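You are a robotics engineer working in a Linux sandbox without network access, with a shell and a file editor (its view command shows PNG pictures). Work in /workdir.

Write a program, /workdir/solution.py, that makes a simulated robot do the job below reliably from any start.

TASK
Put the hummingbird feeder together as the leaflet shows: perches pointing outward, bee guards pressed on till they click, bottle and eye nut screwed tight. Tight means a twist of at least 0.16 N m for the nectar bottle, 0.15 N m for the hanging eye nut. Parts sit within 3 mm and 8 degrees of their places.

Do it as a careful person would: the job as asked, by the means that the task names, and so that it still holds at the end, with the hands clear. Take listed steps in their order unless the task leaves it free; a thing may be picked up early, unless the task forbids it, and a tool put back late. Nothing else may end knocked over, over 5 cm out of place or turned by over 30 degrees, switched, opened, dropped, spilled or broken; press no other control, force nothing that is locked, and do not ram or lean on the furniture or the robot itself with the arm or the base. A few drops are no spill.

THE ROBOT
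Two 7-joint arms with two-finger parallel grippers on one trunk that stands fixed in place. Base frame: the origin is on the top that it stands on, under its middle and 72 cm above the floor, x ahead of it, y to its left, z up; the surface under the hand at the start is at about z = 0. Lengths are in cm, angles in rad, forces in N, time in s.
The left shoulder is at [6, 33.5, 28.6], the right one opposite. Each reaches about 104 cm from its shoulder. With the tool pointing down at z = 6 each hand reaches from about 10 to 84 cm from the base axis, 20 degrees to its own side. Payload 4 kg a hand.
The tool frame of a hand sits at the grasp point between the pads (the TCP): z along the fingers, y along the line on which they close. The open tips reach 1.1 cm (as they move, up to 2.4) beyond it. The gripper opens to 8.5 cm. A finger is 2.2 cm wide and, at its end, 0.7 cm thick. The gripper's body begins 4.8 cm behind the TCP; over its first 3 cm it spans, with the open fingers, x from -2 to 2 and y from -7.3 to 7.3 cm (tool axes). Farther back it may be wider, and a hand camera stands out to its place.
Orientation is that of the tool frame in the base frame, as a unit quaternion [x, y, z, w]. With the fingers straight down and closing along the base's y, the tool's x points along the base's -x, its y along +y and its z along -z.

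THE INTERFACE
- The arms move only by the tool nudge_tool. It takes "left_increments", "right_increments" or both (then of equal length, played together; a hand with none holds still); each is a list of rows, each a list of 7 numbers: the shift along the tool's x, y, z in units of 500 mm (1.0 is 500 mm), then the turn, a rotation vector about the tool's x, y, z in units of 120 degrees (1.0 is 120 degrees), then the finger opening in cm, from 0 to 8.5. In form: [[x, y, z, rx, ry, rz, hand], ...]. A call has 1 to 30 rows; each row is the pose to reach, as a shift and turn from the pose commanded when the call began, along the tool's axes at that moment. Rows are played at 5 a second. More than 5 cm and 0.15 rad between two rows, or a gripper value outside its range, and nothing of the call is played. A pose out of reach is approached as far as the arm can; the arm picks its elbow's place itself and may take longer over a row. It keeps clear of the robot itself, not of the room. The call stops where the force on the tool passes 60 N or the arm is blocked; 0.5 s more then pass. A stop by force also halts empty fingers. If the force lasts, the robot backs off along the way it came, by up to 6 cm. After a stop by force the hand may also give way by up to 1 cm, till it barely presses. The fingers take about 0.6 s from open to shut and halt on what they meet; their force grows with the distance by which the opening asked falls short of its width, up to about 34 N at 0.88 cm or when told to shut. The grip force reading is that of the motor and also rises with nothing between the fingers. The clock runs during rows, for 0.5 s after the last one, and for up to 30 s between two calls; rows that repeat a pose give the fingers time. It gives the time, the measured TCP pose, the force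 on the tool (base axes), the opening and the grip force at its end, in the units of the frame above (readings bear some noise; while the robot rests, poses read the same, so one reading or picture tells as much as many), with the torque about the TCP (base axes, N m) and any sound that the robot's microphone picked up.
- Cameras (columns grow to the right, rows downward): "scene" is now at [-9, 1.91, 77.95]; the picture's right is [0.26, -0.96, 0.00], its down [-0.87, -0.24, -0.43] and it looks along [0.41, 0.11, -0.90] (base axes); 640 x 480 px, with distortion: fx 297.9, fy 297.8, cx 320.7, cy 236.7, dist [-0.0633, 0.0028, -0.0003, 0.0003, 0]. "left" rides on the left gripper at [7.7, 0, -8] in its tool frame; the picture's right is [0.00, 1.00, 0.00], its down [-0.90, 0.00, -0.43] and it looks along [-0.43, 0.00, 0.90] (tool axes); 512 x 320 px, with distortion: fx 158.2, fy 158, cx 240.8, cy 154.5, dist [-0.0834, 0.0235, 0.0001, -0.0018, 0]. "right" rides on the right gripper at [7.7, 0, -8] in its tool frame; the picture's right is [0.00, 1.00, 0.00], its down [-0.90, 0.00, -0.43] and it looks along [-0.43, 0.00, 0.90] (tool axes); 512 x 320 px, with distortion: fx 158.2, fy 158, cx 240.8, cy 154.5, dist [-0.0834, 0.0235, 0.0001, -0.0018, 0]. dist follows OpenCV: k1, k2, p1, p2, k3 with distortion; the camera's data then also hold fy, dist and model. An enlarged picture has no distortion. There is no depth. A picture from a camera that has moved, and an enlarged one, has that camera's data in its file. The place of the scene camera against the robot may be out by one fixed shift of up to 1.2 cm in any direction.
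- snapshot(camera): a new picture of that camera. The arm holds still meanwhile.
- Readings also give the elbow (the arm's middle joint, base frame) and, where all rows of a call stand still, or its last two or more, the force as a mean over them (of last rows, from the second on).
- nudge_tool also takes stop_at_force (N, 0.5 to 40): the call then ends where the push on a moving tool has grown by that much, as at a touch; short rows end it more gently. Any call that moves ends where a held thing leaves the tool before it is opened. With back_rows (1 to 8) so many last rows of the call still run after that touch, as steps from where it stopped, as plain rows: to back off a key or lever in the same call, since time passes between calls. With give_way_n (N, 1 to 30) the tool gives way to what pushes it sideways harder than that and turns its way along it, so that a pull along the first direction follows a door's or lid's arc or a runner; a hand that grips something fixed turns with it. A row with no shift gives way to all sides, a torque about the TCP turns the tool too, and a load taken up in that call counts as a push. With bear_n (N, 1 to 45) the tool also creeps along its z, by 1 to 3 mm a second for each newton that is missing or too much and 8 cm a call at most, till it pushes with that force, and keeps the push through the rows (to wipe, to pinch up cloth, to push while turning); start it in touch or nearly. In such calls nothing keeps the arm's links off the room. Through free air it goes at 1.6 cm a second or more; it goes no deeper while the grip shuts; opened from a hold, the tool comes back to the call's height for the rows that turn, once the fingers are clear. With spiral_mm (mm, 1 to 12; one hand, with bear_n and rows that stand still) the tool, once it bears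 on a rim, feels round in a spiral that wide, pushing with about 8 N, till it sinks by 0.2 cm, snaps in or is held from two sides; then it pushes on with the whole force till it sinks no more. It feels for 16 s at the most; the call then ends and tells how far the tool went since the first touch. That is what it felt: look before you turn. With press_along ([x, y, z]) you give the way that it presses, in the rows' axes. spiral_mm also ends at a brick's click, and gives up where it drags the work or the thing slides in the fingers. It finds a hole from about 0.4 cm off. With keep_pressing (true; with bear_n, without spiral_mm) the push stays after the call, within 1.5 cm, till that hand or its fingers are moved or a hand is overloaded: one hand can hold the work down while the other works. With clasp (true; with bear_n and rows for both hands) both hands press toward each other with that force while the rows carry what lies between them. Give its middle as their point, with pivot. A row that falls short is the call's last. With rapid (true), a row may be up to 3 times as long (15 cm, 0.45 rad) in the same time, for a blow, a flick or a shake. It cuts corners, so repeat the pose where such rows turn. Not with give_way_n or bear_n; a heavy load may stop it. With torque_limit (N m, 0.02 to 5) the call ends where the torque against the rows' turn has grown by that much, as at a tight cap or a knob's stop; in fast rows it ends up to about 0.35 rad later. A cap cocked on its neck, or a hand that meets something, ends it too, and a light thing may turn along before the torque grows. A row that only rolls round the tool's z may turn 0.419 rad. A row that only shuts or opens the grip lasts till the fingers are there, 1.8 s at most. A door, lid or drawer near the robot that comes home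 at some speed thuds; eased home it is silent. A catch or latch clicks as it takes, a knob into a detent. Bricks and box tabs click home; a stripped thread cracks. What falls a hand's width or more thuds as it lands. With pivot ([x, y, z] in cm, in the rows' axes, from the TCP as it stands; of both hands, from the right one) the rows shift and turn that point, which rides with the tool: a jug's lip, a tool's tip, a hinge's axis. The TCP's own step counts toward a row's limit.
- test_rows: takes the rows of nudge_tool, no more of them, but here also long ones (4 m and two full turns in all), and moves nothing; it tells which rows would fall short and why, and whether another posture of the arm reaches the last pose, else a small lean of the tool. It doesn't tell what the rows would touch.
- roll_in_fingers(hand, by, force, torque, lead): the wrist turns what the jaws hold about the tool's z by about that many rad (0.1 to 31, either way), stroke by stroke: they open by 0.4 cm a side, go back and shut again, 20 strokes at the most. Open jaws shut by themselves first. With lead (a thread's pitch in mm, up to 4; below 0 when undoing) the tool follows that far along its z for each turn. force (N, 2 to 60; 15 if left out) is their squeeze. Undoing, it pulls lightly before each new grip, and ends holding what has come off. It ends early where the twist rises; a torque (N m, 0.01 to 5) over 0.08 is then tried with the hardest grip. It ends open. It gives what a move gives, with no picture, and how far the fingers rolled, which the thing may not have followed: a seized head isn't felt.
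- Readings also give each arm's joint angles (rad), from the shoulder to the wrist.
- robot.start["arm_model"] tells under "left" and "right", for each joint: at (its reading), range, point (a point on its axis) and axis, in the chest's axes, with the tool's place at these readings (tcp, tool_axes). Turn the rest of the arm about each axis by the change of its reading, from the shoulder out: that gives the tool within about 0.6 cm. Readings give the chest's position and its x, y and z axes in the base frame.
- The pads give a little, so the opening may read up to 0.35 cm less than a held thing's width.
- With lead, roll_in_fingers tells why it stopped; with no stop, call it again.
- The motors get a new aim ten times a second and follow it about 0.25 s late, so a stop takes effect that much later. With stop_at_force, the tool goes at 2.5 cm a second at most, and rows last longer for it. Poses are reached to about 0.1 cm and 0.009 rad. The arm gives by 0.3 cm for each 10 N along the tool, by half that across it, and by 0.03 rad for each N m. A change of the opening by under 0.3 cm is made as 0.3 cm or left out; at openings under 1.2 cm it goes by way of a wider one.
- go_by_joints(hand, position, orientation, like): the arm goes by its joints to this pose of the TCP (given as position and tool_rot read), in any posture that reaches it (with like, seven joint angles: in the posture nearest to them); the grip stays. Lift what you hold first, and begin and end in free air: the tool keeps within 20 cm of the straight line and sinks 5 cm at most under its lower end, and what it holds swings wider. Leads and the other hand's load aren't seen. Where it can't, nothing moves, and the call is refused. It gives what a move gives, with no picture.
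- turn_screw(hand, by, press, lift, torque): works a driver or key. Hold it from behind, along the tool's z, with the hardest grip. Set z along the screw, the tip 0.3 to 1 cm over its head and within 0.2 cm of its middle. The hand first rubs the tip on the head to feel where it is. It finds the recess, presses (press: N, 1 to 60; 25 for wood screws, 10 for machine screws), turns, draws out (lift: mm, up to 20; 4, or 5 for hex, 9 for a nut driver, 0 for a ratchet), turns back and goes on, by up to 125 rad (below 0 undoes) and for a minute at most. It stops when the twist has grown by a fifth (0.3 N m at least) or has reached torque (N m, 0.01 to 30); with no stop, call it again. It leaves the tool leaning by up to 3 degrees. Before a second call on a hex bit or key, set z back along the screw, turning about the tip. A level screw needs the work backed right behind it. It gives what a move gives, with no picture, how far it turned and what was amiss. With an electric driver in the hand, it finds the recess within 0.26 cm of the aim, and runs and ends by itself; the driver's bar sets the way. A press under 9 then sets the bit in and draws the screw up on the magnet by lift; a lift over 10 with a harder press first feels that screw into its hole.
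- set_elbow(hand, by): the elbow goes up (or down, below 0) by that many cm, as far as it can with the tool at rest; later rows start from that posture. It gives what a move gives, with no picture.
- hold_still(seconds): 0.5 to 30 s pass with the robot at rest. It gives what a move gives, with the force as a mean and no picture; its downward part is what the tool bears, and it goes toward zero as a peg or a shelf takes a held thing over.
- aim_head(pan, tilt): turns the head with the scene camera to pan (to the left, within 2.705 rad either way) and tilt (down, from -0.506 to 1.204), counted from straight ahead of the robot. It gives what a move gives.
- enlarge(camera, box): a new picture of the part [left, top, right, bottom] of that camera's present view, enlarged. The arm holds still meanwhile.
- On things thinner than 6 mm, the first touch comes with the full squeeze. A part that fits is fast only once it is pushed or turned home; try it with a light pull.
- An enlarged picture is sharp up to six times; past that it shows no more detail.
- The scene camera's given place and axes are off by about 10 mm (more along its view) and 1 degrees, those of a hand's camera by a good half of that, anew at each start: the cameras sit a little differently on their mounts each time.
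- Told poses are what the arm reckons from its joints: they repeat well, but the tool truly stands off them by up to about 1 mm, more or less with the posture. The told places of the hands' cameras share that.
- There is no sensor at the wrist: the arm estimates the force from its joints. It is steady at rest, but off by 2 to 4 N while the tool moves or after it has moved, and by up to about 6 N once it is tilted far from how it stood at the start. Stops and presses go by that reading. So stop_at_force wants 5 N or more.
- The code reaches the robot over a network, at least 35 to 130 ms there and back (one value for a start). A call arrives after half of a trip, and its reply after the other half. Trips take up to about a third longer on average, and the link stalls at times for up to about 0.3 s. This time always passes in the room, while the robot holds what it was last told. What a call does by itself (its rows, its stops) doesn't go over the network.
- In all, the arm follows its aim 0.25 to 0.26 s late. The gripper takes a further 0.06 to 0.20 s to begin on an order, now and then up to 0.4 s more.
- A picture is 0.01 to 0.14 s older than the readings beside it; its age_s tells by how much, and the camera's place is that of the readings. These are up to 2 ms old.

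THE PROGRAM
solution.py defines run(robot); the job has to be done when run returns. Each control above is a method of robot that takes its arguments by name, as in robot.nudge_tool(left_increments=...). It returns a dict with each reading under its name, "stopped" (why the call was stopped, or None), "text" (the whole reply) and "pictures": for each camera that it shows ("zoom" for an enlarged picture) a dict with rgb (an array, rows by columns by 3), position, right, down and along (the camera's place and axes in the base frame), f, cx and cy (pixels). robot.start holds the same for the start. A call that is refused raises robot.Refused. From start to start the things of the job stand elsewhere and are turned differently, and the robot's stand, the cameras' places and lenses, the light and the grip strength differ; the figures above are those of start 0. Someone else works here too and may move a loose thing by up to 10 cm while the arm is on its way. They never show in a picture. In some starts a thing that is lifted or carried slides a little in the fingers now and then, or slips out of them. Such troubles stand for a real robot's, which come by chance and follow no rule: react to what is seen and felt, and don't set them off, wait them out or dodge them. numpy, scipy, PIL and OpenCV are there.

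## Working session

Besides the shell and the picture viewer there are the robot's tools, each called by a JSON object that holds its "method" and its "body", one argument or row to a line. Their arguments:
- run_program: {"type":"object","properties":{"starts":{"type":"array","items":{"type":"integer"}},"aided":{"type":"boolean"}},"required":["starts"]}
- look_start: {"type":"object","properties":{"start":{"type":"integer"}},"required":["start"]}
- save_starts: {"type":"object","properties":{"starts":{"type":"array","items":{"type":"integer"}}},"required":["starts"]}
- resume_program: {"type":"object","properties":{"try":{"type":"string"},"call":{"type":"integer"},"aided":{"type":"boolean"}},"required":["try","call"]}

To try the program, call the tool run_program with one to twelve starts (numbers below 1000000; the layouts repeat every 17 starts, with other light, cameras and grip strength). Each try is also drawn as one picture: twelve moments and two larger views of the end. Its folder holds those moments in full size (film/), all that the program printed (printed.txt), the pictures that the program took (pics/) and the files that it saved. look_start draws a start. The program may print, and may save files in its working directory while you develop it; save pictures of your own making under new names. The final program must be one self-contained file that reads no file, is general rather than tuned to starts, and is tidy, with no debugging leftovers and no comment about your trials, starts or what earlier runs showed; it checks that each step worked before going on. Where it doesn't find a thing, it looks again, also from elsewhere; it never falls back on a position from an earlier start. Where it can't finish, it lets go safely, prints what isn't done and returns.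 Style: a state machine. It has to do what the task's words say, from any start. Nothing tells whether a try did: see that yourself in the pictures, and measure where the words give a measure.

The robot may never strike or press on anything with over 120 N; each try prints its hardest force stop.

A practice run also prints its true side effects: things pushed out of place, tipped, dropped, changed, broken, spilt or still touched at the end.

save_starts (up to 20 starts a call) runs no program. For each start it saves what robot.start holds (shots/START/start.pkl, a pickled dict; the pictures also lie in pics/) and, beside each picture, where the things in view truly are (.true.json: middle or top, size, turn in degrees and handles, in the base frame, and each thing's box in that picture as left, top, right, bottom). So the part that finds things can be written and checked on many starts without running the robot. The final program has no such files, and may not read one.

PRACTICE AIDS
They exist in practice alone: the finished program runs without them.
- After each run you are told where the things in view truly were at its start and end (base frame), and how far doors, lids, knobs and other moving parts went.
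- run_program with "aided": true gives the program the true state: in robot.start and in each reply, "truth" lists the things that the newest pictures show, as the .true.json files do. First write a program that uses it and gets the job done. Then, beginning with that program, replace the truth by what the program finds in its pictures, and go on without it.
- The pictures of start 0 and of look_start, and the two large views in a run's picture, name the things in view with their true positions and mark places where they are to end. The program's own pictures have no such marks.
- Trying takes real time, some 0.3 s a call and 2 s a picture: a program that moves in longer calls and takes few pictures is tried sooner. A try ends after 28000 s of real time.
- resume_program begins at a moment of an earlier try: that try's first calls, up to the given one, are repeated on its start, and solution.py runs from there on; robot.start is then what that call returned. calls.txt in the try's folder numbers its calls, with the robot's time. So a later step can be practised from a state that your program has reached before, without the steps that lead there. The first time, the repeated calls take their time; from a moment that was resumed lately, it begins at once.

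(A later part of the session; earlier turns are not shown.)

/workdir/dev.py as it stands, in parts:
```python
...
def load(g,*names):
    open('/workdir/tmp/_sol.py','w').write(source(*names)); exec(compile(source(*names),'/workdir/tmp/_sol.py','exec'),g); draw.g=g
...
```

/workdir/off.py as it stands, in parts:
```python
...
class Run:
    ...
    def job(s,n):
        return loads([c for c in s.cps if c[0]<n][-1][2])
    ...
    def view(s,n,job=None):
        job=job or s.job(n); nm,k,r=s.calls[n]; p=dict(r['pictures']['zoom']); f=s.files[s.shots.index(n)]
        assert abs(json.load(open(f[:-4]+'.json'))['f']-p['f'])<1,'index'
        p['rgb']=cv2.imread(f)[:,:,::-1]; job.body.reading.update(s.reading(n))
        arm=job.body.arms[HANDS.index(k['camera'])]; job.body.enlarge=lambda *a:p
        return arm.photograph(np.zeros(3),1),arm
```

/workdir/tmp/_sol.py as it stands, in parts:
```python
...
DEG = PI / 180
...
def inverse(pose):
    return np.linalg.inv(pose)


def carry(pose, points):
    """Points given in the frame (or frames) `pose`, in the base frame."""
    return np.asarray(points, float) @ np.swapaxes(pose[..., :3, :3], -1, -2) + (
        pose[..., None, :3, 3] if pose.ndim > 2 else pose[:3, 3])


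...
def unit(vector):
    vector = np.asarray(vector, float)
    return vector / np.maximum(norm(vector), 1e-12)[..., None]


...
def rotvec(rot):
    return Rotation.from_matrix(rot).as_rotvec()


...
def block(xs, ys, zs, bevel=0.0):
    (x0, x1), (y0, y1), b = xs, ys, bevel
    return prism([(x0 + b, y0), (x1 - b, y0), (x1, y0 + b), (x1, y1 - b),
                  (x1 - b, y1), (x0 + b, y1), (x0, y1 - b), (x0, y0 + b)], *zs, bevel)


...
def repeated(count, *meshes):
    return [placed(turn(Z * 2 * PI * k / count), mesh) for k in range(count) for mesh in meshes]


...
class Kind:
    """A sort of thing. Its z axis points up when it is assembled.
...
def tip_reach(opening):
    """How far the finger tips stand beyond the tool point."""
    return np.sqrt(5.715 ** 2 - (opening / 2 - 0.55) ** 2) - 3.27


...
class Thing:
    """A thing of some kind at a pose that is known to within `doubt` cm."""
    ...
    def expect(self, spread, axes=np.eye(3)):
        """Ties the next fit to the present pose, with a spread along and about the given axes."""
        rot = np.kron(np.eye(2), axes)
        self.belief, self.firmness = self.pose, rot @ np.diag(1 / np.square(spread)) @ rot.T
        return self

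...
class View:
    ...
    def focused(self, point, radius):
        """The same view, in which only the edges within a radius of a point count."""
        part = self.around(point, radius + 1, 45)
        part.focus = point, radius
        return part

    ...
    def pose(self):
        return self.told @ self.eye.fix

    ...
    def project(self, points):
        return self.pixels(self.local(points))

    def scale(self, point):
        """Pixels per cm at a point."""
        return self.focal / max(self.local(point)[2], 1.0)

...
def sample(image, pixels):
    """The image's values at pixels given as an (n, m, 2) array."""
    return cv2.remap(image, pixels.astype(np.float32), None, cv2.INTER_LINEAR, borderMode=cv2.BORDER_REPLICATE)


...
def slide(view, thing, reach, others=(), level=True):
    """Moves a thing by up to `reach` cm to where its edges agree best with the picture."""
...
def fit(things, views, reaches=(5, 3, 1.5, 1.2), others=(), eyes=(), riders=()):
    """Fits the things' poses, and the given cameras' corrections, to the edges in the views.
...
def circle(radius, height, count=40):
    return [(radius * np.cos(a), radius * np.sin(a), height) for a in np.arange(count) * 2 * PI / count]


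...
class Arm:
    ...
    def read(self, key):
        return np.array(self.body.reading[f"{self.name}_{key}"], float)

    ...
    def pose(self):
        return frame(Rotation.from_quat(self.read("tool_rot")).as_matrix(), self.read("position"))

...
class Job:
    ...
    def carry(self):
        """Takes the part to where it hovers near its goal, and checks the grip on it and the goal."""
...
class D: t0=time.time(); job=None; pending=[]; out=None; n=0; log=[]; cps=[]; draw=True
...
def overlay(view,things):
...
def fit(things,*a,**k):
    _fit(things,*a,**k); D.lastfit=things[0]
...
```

```bash
cd /workdir && cat > tmp/u6.py <<'E'
import re,glob,pickle,numpy as np,sys,collections
np.set_printoptions(precision=2,suppress=True,linewidth=200)
def vec(l): return np.array(re.findall(r'\[([^\]]*)\]',l)[0].split(),float)
res=collections.defaultdict(list)
kind=sys.argv[1]
for o in pickle.load(open(f'tmp/ins_{kind}.pkl','rb')):
    if not o['run'].startswith('016') or abs(o['lean'])>25: continue
    L=open(f"runs/{o['run']}/log.txt").read().split('\n')
    k=[k for k,l in enumerate(L) if l.strip().startswith(f"{o['n']} measure_load")][0]; d=np.zeros(6)
    while not L[k].rstrip().endswith('pick'):
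        if 'measure_load' in L[k]: d+=vec(L[k])
        k-=1
    if np.abs(d[:3]).max()<0.7: res[o['run'][-2:],o['hand'][0]].append([*d,bool(o['sp'])])
for k in sorted(res): print(*k,len(res[k]),np.median(res[k],0)[:6],np.std(res[k],0)[:3],'catch',int(np.sum(res[k],0)[6]))
E
python tmp/u6.py flower; echo; python tmp/u6.py "bee guard"; cat tmp/u2.py
```

```text
63 l 6 [ 0.04  0.01  0.02 -0.3  -0.38 -0.03] [0.08 0.16 0.03] catch 1
64 r 5 [ 0.05  0.09  0.02  0.27  0.08 -0.16] [0.03 0.12 0.02] catch 0
65 r 15 [-0.16 -0.02  0.03 -0.07 -0.15  0.14] [0.09 0.09 0.03] catch 12
66 l 3 [ 0.06 -0.06  0.06 -0.33 -0.2   0.53] [0.1  0.07 0.03] catch 0
67 l 1 [-0.04  0.19  0.04 -0.32  0.12  0.09] [0. 0. 0.] catch 1
67 r 4 [ 0.16  0.12  0.04  0.08 -0.37 -0.02] [0.1  0.06 0.01] catch 1
69 l 3 [-0.12  0.27  0.01 -0.08 -0.23  0.9 ] [0.09 0.01 0.08] catch 1
69 r 2 [ 0.02 -0.11 -0.01  0.16 -0.39 -0.11] [0.03 0.03 0.01] catch 0
71 l 4 [-0.2  -0.02  0.03 -0.08 -0.15 -0.1 ] [0.04 0.05 0.03] catch 4
71 r 2 [-0.17  0.09  0.02  0.02 -1.18 10.12] [0.06 0.08 0.02] catch 1
72 r 6 [-0.12 -0.02 -0.   -0.07 -0.19  0.64] [0.06 0.09 0.03] catch 3
74 l 2 [ 0.04 -0.1   0.   -0.33 -0.07  0.52] [0.01 0.04 0.01] catch 0
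74 r 3 [ 0.14 -0.07  0.09  0.13 -0.22  0.14] [0.02 0.01 0.  ] catch 1
75 l 3 [-0.03 -0.04  0.01  0.12  0.23  0.07] [0.03 0.09 0.03] catch 1
75 r 2 [-0.11  0.14  0.02  0.65  0.04  0.19] [0.   0.07 0.03] catch 1
76 l 2 [-0.05 -0.12  0.01 -0.12 -0.41 -0.18] [0.03 0.02 0.01] catch 1
76 r 3 [-0.25  0.26  0.08 -0.36 -0.85  0.7 ] [0.15 0.03 0.05] catch 2
77 l 7 [-0.34  0.04  0.03 -0.17 -0.13  0.4 ] [0.06 0.1  0.02] catch 7
77 r 2 [ 0.07  0.12  0.04 -0.03 -0.36 -0.15] [0.04 0.08 0.  ] catch 1

63 l 4 [-0.06  0.11 -0.03 -0.21 -3.5  -0.43] [0.02 0.06 0.02] catch 1
64 r 5 [-0.04  0.03  0.03 -0.23 -2.41  0.03] [0.08 0.02 0.09] catch 0
65 r 5 [-0.17  0.02  0.05 -0.11 -3.07  0.07] [0.06 0.04 0.04] catch 1
67 l 3 [-0.17  0.1  -0.02 -0.71 -2.08 -0.04] [0.02 0.   0.11] catch 0
67 r 1 [-0.03  0.11  0.03 -0.94 -3.2  -0.32] [0. 0. 0.] catch 0
69 l 1 [-0.05  0.2   0.04 -0.3  -1.89  0.03] [0. 0. 0.] catch 0
69 r 5 [-0.01  0.   -0.01 -1.32 -2.39 -0.1 ] [0.19 0.05 0.06] catch 0
71 r 5 [-0.22  0.16  0.01  0.54 -2.48  0.05] [0.12 0.04 0.03] catch 3
72 r 4 [-0.21 -0.03 -0.03  0.2  -2.26  0.31] [0.02 0.03 0.09] catch 1
74 l 1 [-0.04  0.01  0.03  0.14 -2.4   0.04] [0. 0. 0.] catch 0
74 r 4 [ 0.08 -0.02  0.04 -0.06 -2.24 -0.26] [0.02 0.03 0.04] catch 0
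75 l 2 [-0.06  0.06 -0.06 -0.08 -1.47 -0.12] [0.07 0.03 0.02] catch 1
75 r 3 [ 0.04  0.17 -0.01  0.1  -2.23 -0.04] [0.02 0.01 0.02] catch 0
76 l 3 [-0.17 -0.02  0.   -0.5  -1.57 -0.15] [0.05 0.02 0.03] catch 1
76 r 3 [-0.24  0.12  0.06 -0.75 -2.81 -0.43] [0.09 0.04 0.04] catch 2
77 r 5 [-0.17  0.14  0.01 -0.45 -3.   -0.58] [0.1  0.04 0.07] catch 1
exec(open('off.py').read())
R=Run('016_start65')
for n in (49,53,70,124,196):
    j=R.job(n); D.job=j; v,arm=R.view(n,j); w=j.world
    print(n,[(k.name,s.round(1)) for k,s in w.hints],[ (t.middle.round(1),round(t.score,2)) for t in w.of(PERCH)])
    if n==49: w.track(v,w.of(COVER)[0],1.0)
    f,o=discover(v,PERCH,w.all_but(),w.table)
    print('  found',[(t.middle.round(1),round(t.score,2)) for t in f],o)
    for s in o:
        for t in readings(v,PERCH,s,2.5,w.all_but(),(),5): print('    ',att(t.pose),round(t.score,2),round(t.seen,2),round(filled(v,t,w.all_but()),2))
    st=v.stain('green'); cv2.imwrite(f'tmp/s{n}.png',np.hstack([v.rgb[:,:,::-1].clip(0,255),np.dstack([st*255]*3)]).astype(np.uint8))
cv2.imwrite('tmp/a.png',np.vstack([cv2.imread(f'tmp/s{n}.png') for n in (49,53,124)]))
```

```bash
cd /workdir && cat > tmp/u7.py <<'E'
exec(open('off.py').read())
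import re
ims=[]
for run,hand in (('016_start77','left'),('016_start74','right'),('016_start76','right'),('016_start63','left')):
    R=Run(run); L=open(R.dir+'/log.txt').read().split('\n')
    cur=''
    for l in L:
        if l.startswith('[') and 'make_plan' in l: cur=l.split('make_plan ')[1].split(' [')[0]
        if ' track True' in l and cur=='flower':
            n=int(l.split()[0])
            if R.calls[n][1]['camera']==hand: break
    m=[int(l.split()[0]) for l in L if 'measure_load' in l and int(l.split()[0])>n][0]
    j=R.job(m); D.job=j; v,arm=R.view(m,j)
    print(run,hand,m,arm.read('grip_width'),np.r_[arm.eye.fix[:3,3],rotvec(arm.eye.fix[:3,:3])/DEG],v.size,v.focal)
    im=v.rgb[:,:,::-1].clip(0,255); im=(255*(im/255)**0.6).astype(np.uint8).copy()
    w=float(arm.read('grip_width')); y,z=w/2,tip_reach(w); tool=v.screens[0][1]
    for s in (1,-1):
        P=np.array([(1.1,s*y,z-3),(1.1,s*y,z),(1.1,s*(y+.7),z),(1.1,s*(y+.7),z-3)])
        cv2.polylines(im,[np.int32(v.project(carry(tool,P)))],False,(255,0,255),1)
        P=np.array([(1.1,s*y,z),(-1.1,s*y,z),(-1.1,s*y,z-3)])
        cv2.polylines(im,[np.int32(v.project(carry(tool,P)))],False,(0,255,255),1)
    ims.append(im)
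cv2.imwrite('tmp/a.png',np.vstack([np.hstack(ims[:2]),np.hstack(ims[2:])]))
E
OMP_NUM_THREADS=1 python tmp/u7.py
```

```text
016_start77 left 90 3.32 [ 0.27 -0.04  1.23  0.1  -0.21 -0.23] [512 320] 576.1
016_start74 right 128 3.32 [-0.34 -0.43  1.41  0.01  0.37  1.01] [512 320] 564.0
016_start76 right 107 3.31 [-0.25 -0.45 -1.66  0.18  0.34 -0.17] [512 320] 711.4
016_start63 left 90 3.18 [ 0.08 -0.25  0.16 -0.13  0.04  0.4 ] [512 320] 638.9
```

View /workdir/tmp/a.png

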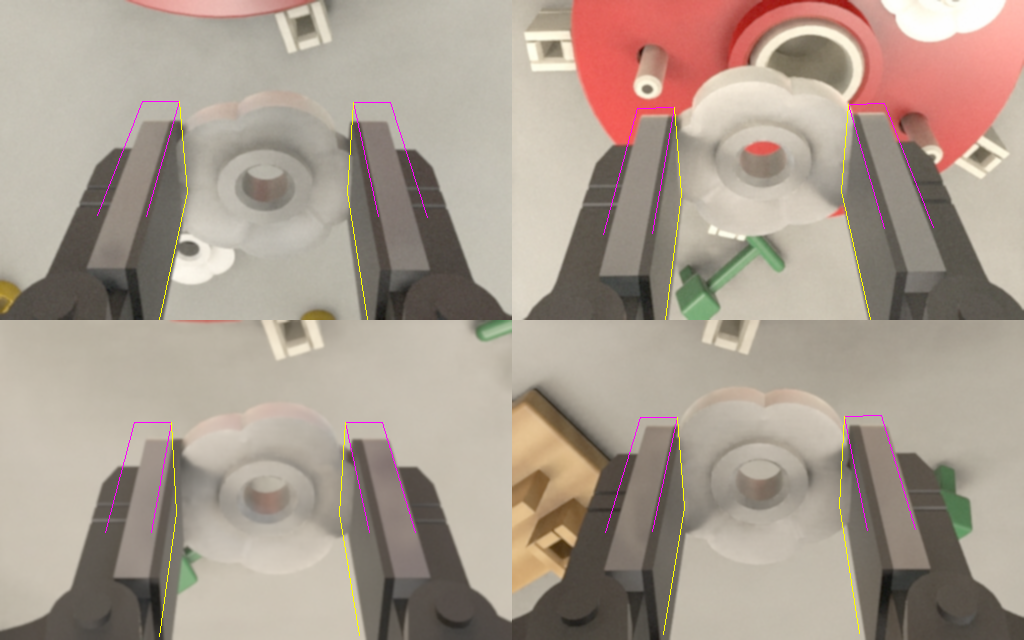

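```bash
cd /workdir && cat > tmp/u8.py <<'E'
exec(open('off.py').read())
import re
def pads(w,tip=0.0):
    y,z=w/2,tip_reach(w)+tip
    return Kind('pads',repeated(2,block((-1.1,1.1),(y,y+0.7),(z-3.75,z))),inner=0.6,spacing=1.0)
def vec(l): return np.array(re.findall(r'\[([^\]]*)\]',l)[0].split(),float)
out=[]; ims=[]
for d in sorted(glob.glob('runs/016_start*')):
    R=Run(d[5:]); L=open(R.dir+'/log.txt').read().split('\n'); cur=''; first=False; cnt=collections.Counter()
    for l in L:
        if l.startswith('[') and 'make_plan' in l: cur=l.split('make_plan ')[1].split(' [')[0]
        if l.rstrip().endswith('pick'): first=True
        if 'measure_load True' in l and cur=='flower' and first:
            first=False; m=int(l.split()[0]); hand=R.calls[m][1]['camera']; cnt[hand]+=1
            if cnt[hand]>3: continue
            j=R.job(m); D.job=j; v,arm=R.view(m,j); w=float(arm.read('grip_width')); tool=v.screens[0][1]; v.screens=[]
            t=Thing(pads(w+0.2,-0.2),tool); slide(v,t,0.8,level=False)
            fit([t.expect((.3,.3,.3,.002,.002,.002))],[v],(6,4,2,1.5))
            tip=np.array([1.1,0,tip_reach(w)-0.2]); e=carry(inverse(tool)@t.pose,tip)-tip
            ray=unit(tip-carry(inverse(tool),v.pose[:3,3])); ac=np.array([ray[2],0,-ray[0]])
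            o=(d[-2:],hand[0],m,w,e@ac,e[1]-ray[1]*(e@ray),e@ray,t.score,*vec(l)[:2]); out.append(o); print(*o[:3],np.array(o[3:]))
            if len(ims)<4 and cnt[hand]==1: ims.append(overlay(v,[t]))
pickle.dump(out,open('tmp/u8.pkl','wb'))
cv2.imwrite('tmp/a.png',cv2.resize(np.vstack([np.hstack(ims[:2]),np.hstack(ims[2:])]),None,fx=1.5,fy=1.5))
E
OMP_NUM_THREADS=1 python tmp/u8.py
```

```text
63 l 90 [ 3.18 -0.29  0.1   0.36  0.69  0.06 -0.16]
63 l 122 [ 3.33 -0.28  0.1   0.47  0.63 -0.05  0.  ]
63 l 226 [ 3.33 -0.24  0.09  0.53  0.64  0.07  0.23]
64 r 205 [ 3.32 -0.26 -0.    0.56  0.63 -0.01 -0.07]
64 r 232 [ 3.32 -0.27 -0.    0.55  0.64  0.04 -0.04]
64 r 259 [ 3.32 -0.44 -0.    0.31  0.5   0.05  0.09]
65 r 87 [ 3.32 -0.2  -0.13  0.27  0.47 -0.19 -0.03]
65 r 123 [ 3.32  0.09  0.2  -0.11  0.4  -0.01 -0.02]
65 r 159 [ 3.2   0.09  0.21 -0.12  0.4  -0.1   0.03]
66 l 117 [ 3.31 -0.27  0.01  0.45  0.67  0.05 -0.06]
66 l 146 [ 3.31 -0.58  0.    0.12  0.53  0.13 -0.08]
66 l 221 [ 3.31 -0.39  0.    0.28  0.57 -0.05  0.07]
66 r 352 [ 3.31 -0.63 -0.14  0.2   0.53 -0.13 -0.02]
66 r 424 [ 3.31 -0.34 -0.14  0.6   0.64 -0.08 -0.2 ]
67 r 141 [ 3.33 -0.23  0.07  0.5   0.64  0.16  0.1 ]
67 r 171 [ 3.33 -0.22  0.07  0.5   0.64  0.22  0.2 ]
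67 r 202 [ 3.33 -0.24  0.08  0.47  0.6   0.15  0.02]
67 l 298 [ 3.33 -0.41  0.11  0.63  0.61 -0.03  0.19]
69 l 124 [ 3.15 -0.31  0.18  0.48  0.64 -0.19  0.27]
69 l 155 [ 3.31 -0.3   0.18  0.49  0.66 -0.11  0.28]
69 l 182 [ 3.31 -0.3   0.17  0.51  0.65  0.03  0.25]
69 r 232 [ 3.31 -0.33 -0.02  0.43  0.64 -0.02 -0.15]
69 r 261 [ 3.31 -0.45 -0.03  0.24  0.56  0.03 -0.08]
71 l 131 [ 3.32  0.15  0.12 -0.27  0.39 -0.13 -0.02]
71 l 163 [ 3.32  0.14  0.12 -0.27  0.42 -0.22 -0.01]
71 l 201 [ 3.32 -0.38 -0.11  0.63  0.63 -0.16 -0.13]
71 r 266 [ 3.32  0.14 -0.08 -0.15  0.42 -0.19  0.01]
71 r 297 [ 3.13 -0.03 -0.06  0.2   0.46  0.04  0.14]
71 r 369 [ 3.32  0.13 -0.09 -0.08  0.44 -0.06  0.25]
72 r 121 [ 3.31 -0.42 -0.02  0.49  0.64 -0.08  0.09]
72 r 148 [ 3.31 -0.43 -0.02  0.47  0.61 -0.14  0.04]
72 r 175 [ 3.31 -0.41 -0.02  0.52  0.71 -0.02 -0.11]
74 l 94 [ 3.32 -0.49 -0.05  0.08  0.54  0.03 -0.06]
74 r 128 [ 3.32 -0.2   0.02  0.55  0.7   0.13 -0.08]
74 l 165 [ 3.32 -0.34 -0.04  0.34  0.64  0.04 -0.15]
74 r 194 [ 3.32 -0.18  0.02  0.58  0.66  0.11 -0.06]
74 r 221 [ 3.32 -0.25  0.02  0.49  0.63  0.14 -0.07]
75 l 160 [ 3.33 -0.56  0.02  0.36  0.5   0.    0.11]
75 l 189 [ 3.33 -0.4   0.02  0.63  0.58 -0.02 -0.09]
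75 r 246 [ 3.33 -0.27  0.14  0.46  0.59 -0.09  0.08]
75 l 276 [ 3.33  0.08  0.26 -0.2   0.39 -0.06 -0.04]
75 r 347 [ 3.33 -0.22  0.14  0.54  0.66 -0.07  0.2 ]
76 r 107 [ 3.31 -0.39  0.17  0.79  0.66 -0.31  0.28]
76 r 146 [ 3.31 -0.42  0.18  0.75  0.64 -0.25  0.27]
76 r 208 [ 3.15 -0.46  0.17  0.71  0.67  0.01  0.21]
76 l 249 [ 3.31 -0.42 -0.07  0.62  0.6  -0.08 -0.14]
76 l 278 [ 3.31 -0.46 -0.07  0.55  0.66 -0.03 -0.11]
77 l 90 [ 3.32 -0.44 -0.05  0.57  0.67 -0.36  0.09]
77 l 128 [ 3.32 -0.48 -0.05  0.51  0.66 -0.35  0.03]
77 l 165 [ 3.32 -0.41 -0.05  0.65  0.69 -0.2  -0.12]
77 r 327 [ 3.32 -0.37  0.1   0.41  0.59  0.02  0.04]
77 r 354 [ 3.32 -0.4   0.09  0.36  0.55  0.08  0.2 ]
```

View /workdir/tmp/a.png

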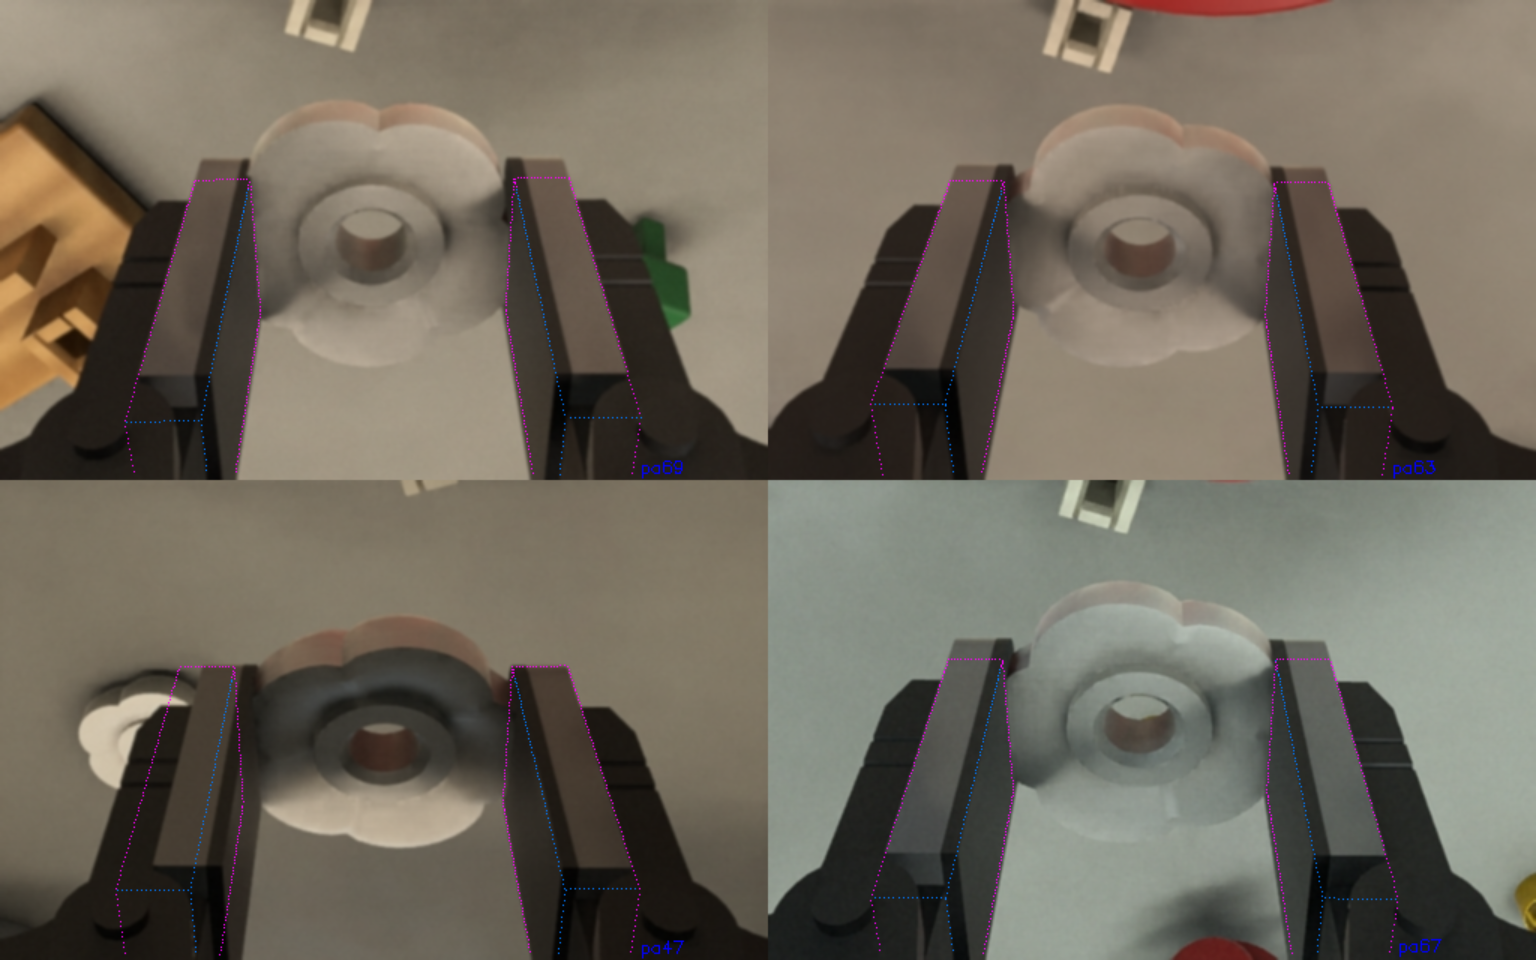

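```bash
cd /workdir && cat > tmp/u9.py <<'E'
exec(open('off.py').read())
import re
z=tip_reach(0)
TIPS=Kind('tips',[block((-1.1,1.1),(-0.72,0.72),(z-3.75,z))],inner=0.0,spacing=1.0)
def vec(l): return np.array(re.findall(r'\[([^\]]*)\]',l)[0].split(),float)
dxy=collections.defaultdict(list)
for kind in ('flower','bee guard'):
  for o in pickle.load(open(f'tmp/ins_{kind}.pkl','rb')):
    if abs(o['lean'])>25: continue
    L=open(f"runs/{o['run']}/log.txt").read().split('\n')
    k=[k for k,l in enumerate(L) if l.strip().startswith(f"{o['n']} measure_load")][0]; d=np.zeros(6)
    while not L[k].rstrip().endswith('pick'):
        if 'measure_load' in L[k]: d+=vec(L[k])
        k-=1
    if np.abs(d[:3]).max()<0.7: dxy[o['run'],o['hand']].append(d[:2])
out=[]; ims=[]
for d in sorted(glob.glob('runs/01[56]_start*')):
    R=Run(d[5:]); cnt=collections.Counter()
    for k,(n0,name,_) in enumerate(R.cps[:-1]):
        if name!='press': continue
        ms=[m for m in R.shots if n0<m<=R.cps[k+1][0]]
        if not ms: continue
        m=ms[0]; hand=R.calls[m][1]['camera']; cnt[hand]+=1
        if cnt[hand]>2: continue
        j=R.job(m); D.job=j; v,arm=R.view(m,j); w=float(arm.read('grip_width')); tool=v.screens[0][1]; v.screens=[]
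        tip=np.array([1.1,0,z]); v=v.focused(carry(tool,tip),2.0)
        t=Thing(TIPS,tool); slide(v,t,0.8,level=False)
        fit([t.expect((.1,.1,.1,.002,.002,.002))],[v],(2,1.5))
        e=carry(inverse(tool)@t.pose,tip)-tip
        ray=unit(tip-carry(inverse(tool),v.pose[:3,3])); ac=np.array([ray[2],0,-ray[0]])
        dd=dxy[d[5:],hand]
        o=(d[-2:],hand[0],m,w,e@ac,e[1]-ray[1]*(e@ray),e@ray,t.score,v.scale(t.middle),len(dd),*(np.median(dd,0) if dd else (np.nan,)*2)); out.append(o); print(*o[:3],np.array(o[3:]))
        if len(ims)<12 and cnt[hand]==1: ims.append(cv2.resize(overlay(v,[t]),(300,300),interpolation=cv2.INTER_NEAREST))
pickle.dump(out,open('tmp/u9.pkl','wb'))
cv2.imwrite('tmp/a.png',np.vstack([np.hstack(ims[k:k+4]) for k in (0,4,8)]))
E
OMP_NUM_THREADS=1 python tmp/u9.py
```

```text
51 r 259 [ 0.   -0.18  0.7   0.01  0.69 25.52  5.   -0.14  0.08]
51 r 293 [ 0.   -0.85  0.65  0.13  0.61 21.    5.   -0.14  0.08]
51 l 371 [ 0.   -0.73  0.49  0.1   0.49 24.63  5.    0.07 -0.23]
52 r 303 [ 0.   -0.65 -0.52  0.17  0.71 20.68  5.    0.18  0.08]
52 r 337 [ 0.   -0.65 -0.52  0.21  0.66 23.48  5.    0.18  0.08]
52 l 452 [ 0.   -0.86 -0.65  0.13  0.46 25.49  5.   -0.16  0.16]
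53 l 368 [ 0.   -0.66  0.66  0.14  0.64 21.74  8.    0.01  0.1 ]
53 l 403 [ 0.   -0.67 -0.57  0.2   0.67 25.31  8.    0.01  0.1 ]
53 r 512 [ 0.   -0.69  0.47  0.15  0.67 22.17  2.   -0.04 -0.04]
54 r 276 [ 0.   -0.78  0.52  0.22  0.57 22.2   7.   -0.18 -0.12]
54 r 312 [ 0.   -0.77  0.53  0.18  0.51 21.2   7.   -0.18 -0.12]
55 l 285 [ 0.   -0.63  0.69  0.13  0.52 24.69  3.    0.12  0.08]
55 r 373 [ 0.   -0.79  0.49  0.17  0.63 20.19  7.   -0.01 -0.13]
55 r 409 [ 0.   -0.8   0.46  0.19  0.65 21.85  7.   -0.01 -0.13]
56 r 373 [ 0.   -0.69 -0.53  0.2   0.65 22.13  7.   -0.04  0.16]
56 l 411 [ 0.   -0.77 -0.66  0.21  0.68 23.08  2.   -0.04 -0.11]
56 l 490 [ 0.   -0.78  0.75  0.13  0.66 24.68  2.   -0.04 -0.11]
56 r 527 [ 0.   -0.23 -0.58 -0.02  0.63 25.08  7.   -0.04  0.16]
59 r 380 [ 0.   -0.84 -0.55  0.14  0.67 22.01  6.   -0.18  0.04]
59 r 418 [ 0.   -0.73 -0.55  0.15  0.63 24.58  6.   -0.18  0.04]
59 l 454 [ 0.   -0.75 -0.64  0.15  0.69 22.28  4.   -0.06 -0.11]
60 r 318 [ 0.   -0.88  0.68  0.13  0.63 23.87  7.   -0.18  0.11]
60 r 353 [ 0.   -0.22 -0.07  0.03  0.49 27.58  7.   -0.18  0.11]
61 l 346 [ 0.   -0.83 -0.68  0.14  0.49 23.22  3.   -0.12 -0.05]
61 r 408 [ 0.   -0.68  0.73  0.14  0.64 23.42  7.    0.05  0.1 ]
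61 l 446 [ 0.   -0.83  0.59  0.09  0.64 25.82  3.   -0.12 -0.05]
62 r 278 [ 0.   -0.78  0.66  0.15  0.65 22.8   9.    0.13  0.08]
62 r 315 [ 0.   -0.06 -0.75  0.07  0.71 25.05  9.    0.13  0.08]
63 l 422 [ 0.   -0.71 -0.53  0.25  0.64 23.53 10.   -0.01  0.06]
63 l 482 [ 0.   -0.21  0.72  0.05  0.66 26.1  10.   -0.01  0.06]
64 r 448 [ 0.   -0.71  0.59  0.14  0.69 22.16 10.   -0.01  0.04]
64 r 485 [ 0.   -0.16  0.79  0.01  0.64 26.46 10.   -0.01  0.04]
65 r 671 [ 0.   -0.83 -0.6   0.14  0.6  20.33 20.   -0.16 -0.01]
65 r 706 [ 0.   -0.84 -0.59  0.16  0.65 22.48 20.   -0.16 -0.01]
67 l 342 [ 0.   -0.84 -0.55  0.14  0.63 22.09  4.   -0.15  0.11]
67 l 379 [ 0.   -0.84 -0.53  0.18  0.61 24.74  4.   -0.15  0.11]
67 r 456 [ 0.   -0.67 -0.59  0.21  0.61 24.18  5.    0.16  0.11]
69 r 317 [ 0.   -0.74  0.58  0.19  0.61 22.98  7.   -0.01 -0.08]
69 r 351 [ 0.   -0.7  -0.69  0.13  0.51 23.12  7.   -0.01 -0.08]
69 l 532 [ 0.   -0.73 -0.44  0.17  0.74 21.03  4.   -0.08  0.26]
71 r 434 [ 0.   -0.81 -0.48  0.18  0.61 21.89  7.   -0.22  0.16]
71 r 469 [ 0.   -0.27  0.83  0.06  0.53 26.31  7.   -0.22  0.16]
72 r 337 [ 0.   -0.85 -0.63  0.2   0.64 24.14 10.   -0.18 -0.03]
72 r 397 [ 0.   -0.86 -0.65  0.27  0.67 26.13 10.   -0.18 -0.03]
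74 r 262 [ 0.   -0.72  0.66  0.21  0.5  21.7   7.    0.1  -0.03]
74 r 296 [ 0.   -0.7  -0.58  0.21  0.64 26.94  7.    0.1  -0.03]
74 l 372 [ 0.   -0.77  0.54  0.01  0.7  23.61  3.    0.03 -0.06]
75 r 395 [ 0.   -0.7  -0.5   0.29  0.63 26.78  5.    0.    0.17]
75 r 430 [ 0.   -0.7   0.73  0.15  0.72 22.15  5.    0.    0.17]
75 l 530 [ 0.   -0.83  0.61  0.11  0.71 22.37  5.   -0.03  0.03]
76 l 319 [ 0.   -0.39  0.71  0.15  0.74 26.9   5.   -0.15 -0.03]
76 l 354 [ 0.   -0.39 -0.73  0.23  0.71 26.63  5.   -0.15 -0.03]
76 r 546 [ 0.   -0.86 -0.46  0.18  0.6  21.04  6.   -0.24  0.21]
76 r 582 [ 0.   -0.85  0.8   0.12  0.53 21.99  6.   -0.24  0.21]
77 r 409 [ 0.   -0.67  0.67  0.06  0.66 21.27  7.   -0.11  0.14]
77 r 444 [ 0.   -0.14 -0.02 -0.04  0.69 24.02  7.   -0.11  0.14]
```

View /workdir/tmp/a.png

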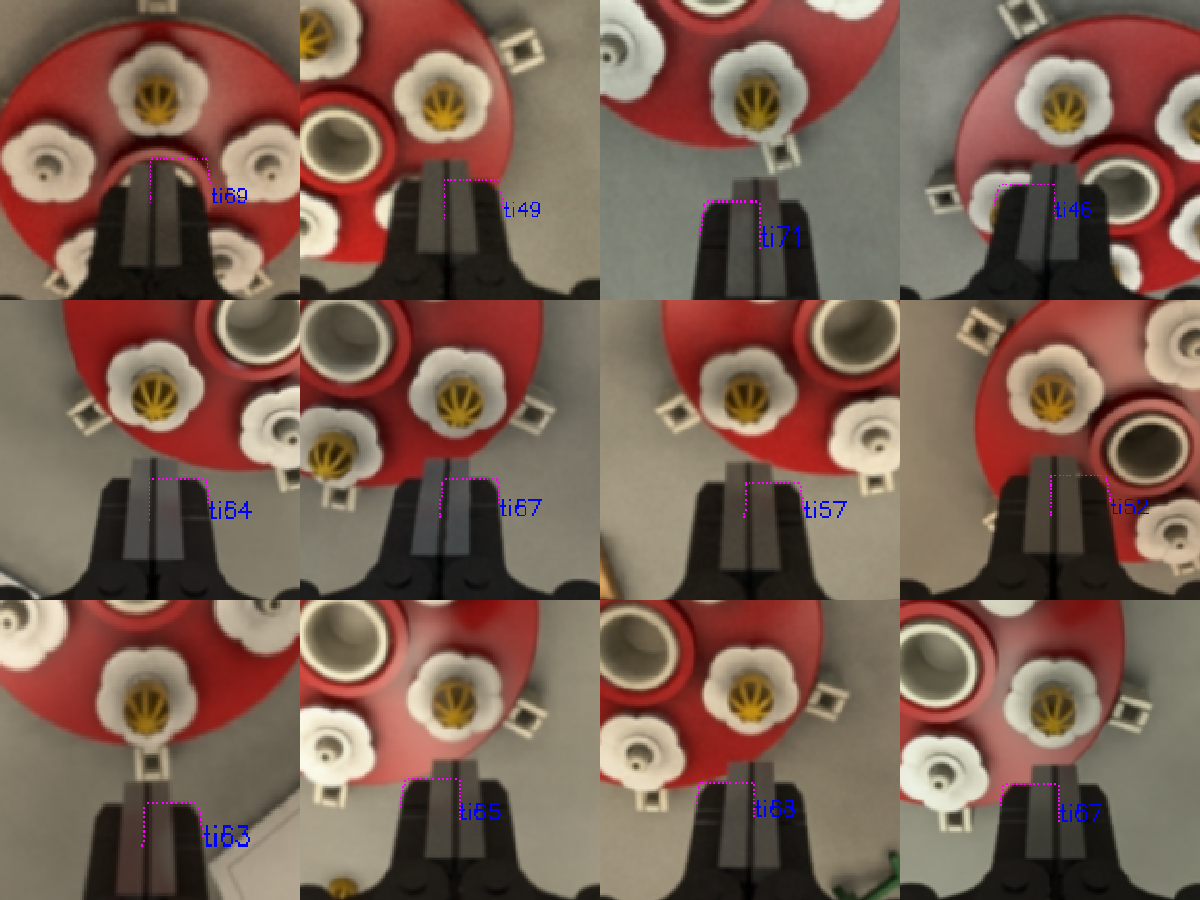

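```bash
cd /workdir && cat > tmp/u10.py <<'E'
exec(open('off.py').read())
rows=pickle.load(open('tmp/u9.pkl','rb')); z=tip_reach(0); print('tip',z)
ys=np.arange(-2.5,2.501,0.02); zs=np.arange(z+1,z-4.5,-0.02)
P=np.stack([np.full((len(zs),len(ys)),1.1),*np.meshgrid(ys,zs)],-1); ims=[]; VS=[]
Rs={}
for o in rows:
    run=('015' if int(o[0])<63 else '016')+'_start'+o[0]
    if run not in Rs: Rs={run:Run(run)}
    R=Rs[run]; j=R.job(o[2]); D.job=j; v,arm=R.view(o[2],j); tool=v.screens[0][1]
    g=np.log(sample(v.rgb.max(axis=2),v.project(carry(tool,P.reshape(-1,3))).reshape(*P.shape[:2],2))+8)
    g=(g-np.percentile(g,10))/(np.percentile(g,75)-np.percentile(g,10)); ims.append(g.clip(-.2,1).astype(np.float32)); v.screens=[]
    VS.append((v.focused(carry(tool,(1.1,0,z)),3.5),tool))
pickle.dump(VS,open('tmp/u10.pkl','wb')) if 0 else None
mean=np.mean(ims,0); off=np.zeros((len(ims),2))
for it in range(3):
    al=[]
    for k,g in enumerate(ims):
        r=cv2.matchTemplate(g[:200],mean[35:165,35:-35],cv2.TM_CCOEFF_NORMED); off[k]=np.array(cv2.minMaxLoc(r)[3])-35
    off-=off.mean(0)
    mean=np.mean([cv2.warpAffine(g,np.float32([[1,0,-o[0]],[0,1,-o[1]]]),g.shape[::-1],borderMode=cv2.BORDER_REPLICATE) for g,o in zip(ims,off)],0)
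A=np.array([[o[0]*.02,-o[1]*.02*0.535,r[-2],r[-1],r[-3]] for o,r in zip(off,rows)])
print('sd',A.std(0)); print('x',np.polyfit(A[:,1],A[:,2],1),np.corrcoef(A[:,1],A[:,2])[0,1]); print('y',np.polyfit(A[:,0],A[:,3],1),np.corrcoef(A[:,0],A[:,3])[0,1])
for r,a in list(zip(rows,A))[::2]: print(*r[:3],a)
im=cv2.cvtColor(cv2.resize(((mean+.2)/1.2*255).astype(np.uint8),None,fx=3,fy=3),cv2.COLOR_GRAY2BGR)
for y in np.arange(-2,2.1,.5):
    for zz in np.arange(z+.5,z-4.4,-.5): cv2.circle(im,(int((y+2.5)*150)+1,int((z+1-zz)*150)+1),2,(0,0,255) if abs(zz-z)>.01 else (0,255,0),-1)
cv2.imwrite('tmp/a.png',im)
gy=np.abs(np.gradient(mean,axis=0)); gx=np.abs(np.gradient(mean,axis=1))
for y in (-1.0,-.3,.3,1.0): c=int((y+2.5)/.02); print('y',y,'edge z',zs[gy[:150,c].argmax()]-z)
for dz in (-.5,-.8,-1.6,-2,-2.5,-3): r=int((1-dz)/.02); print('dz',dz,ys[gx[r,:110].argmax()],ys[140+gx[r,140:].argmax()])
E
OMP_NUM_THREADS=1 python tmp/u10.py
```

```text
tip 2.4184729936952327
sd [0.08 0.08 0.11 0.11 3.33]
x [ 1.08 -0.06] 0.712894142275434
y [1.2  0.04] 0.9262809289179202
51 r 259 [ 0.02 -0.09 -0.14  0.08  5.  ]
51 l 371 [-0.2  -0.01  0.07 -0.23  5.  ]
52 r 337 [0.06 0.11 0.18 0.08 5.  ]
53 l 368 [0.02 0.11 0.01 0.1  8.  ]
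53 r 512 [-0.12  0.05 -0.04 -0.04  2.  ]
54 r 312 [-0.14  0.03 -0.18 -0.12  7.  ]
55 r 373 [-0.18 -0.02 -0.01 -0.13  7.  ]
56 r 373 [ 0.06  0.05 -0.04  0.16  7.  ]
56 l 490 [-0.06 -0.01 -0.04 -0.11  2.  ]
59 r 380 [ 0.02 -0.1  -0.18  0.04  6.  ]
59 l 454 [-0.1   0.02 -0.06 -0.11  4.  ]
60 r 353 [ 0.06 -0.11 -0.18  0.11  7.  ]
61 r 408 [0.06 0.08 0.05 0.1  7.  ]
62 r 278 [ 0.06 -0.01  0.13  0.08  9.  ]
63 l 422 [ 0.04  0.06 -0.01  0.06 10.  ]
64 r 448 [-0.04  0.06 -0.01  0.04 10.  ]
65 r 671 [-0.06 -0.07 -0.16 -0.01 20.  ]
67 l 342 [ 0.04 -0.08 -0.15  0.11  4.  ]
67 r 456 [0.   0.13 0.16 0.11 5.  ]
69 r 351 [-0.06  0.02 -0.01 -0.08  7.  ]
71 r 434 [ 0.08 -0.05 -0.22  0.16  7.  ]
72 r 337 [-0.06 -0.04 -0.18 -0.03 10.  ]
74 r 262 [-0.04  0.09  0.1  -0.03  7.  ]
74 l 372 [-0.04 -0.02  0.03 -0.06  3.  ]
75 r 430 [0.1  0.08 0.   0.17 5.  ]
76 l 319 [-0.06 -0.09 -0.15 -0.03  5.  ]
76 r 546 [ 0.1  -0.06 -0.24  0.21  6.  ]
77 r 409 [ 0.1   0.08 -0.11  0.14  7.  ]
y -1.0 edge z -1.4800000000000022
y -0.3 edge z -0.4800000000000013
y 0.3 edge z -0.4800000000000013
y 1.0 edge z -1.340000000000002
dz -0.5 -0.4999999999999982 0.5800000000000027
dz -0.8 -0.4999999999999982 0.5800000000000027
dz -1.6 -1.0599999999999987 1.1200000000000032
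dz -2 -1.1199999999999988 1.2000000000000033
dz -2.5 -1.1199999999999988 1.1800000000000033
dz -3 -1.1199999999999988 1.2000000000000033
```

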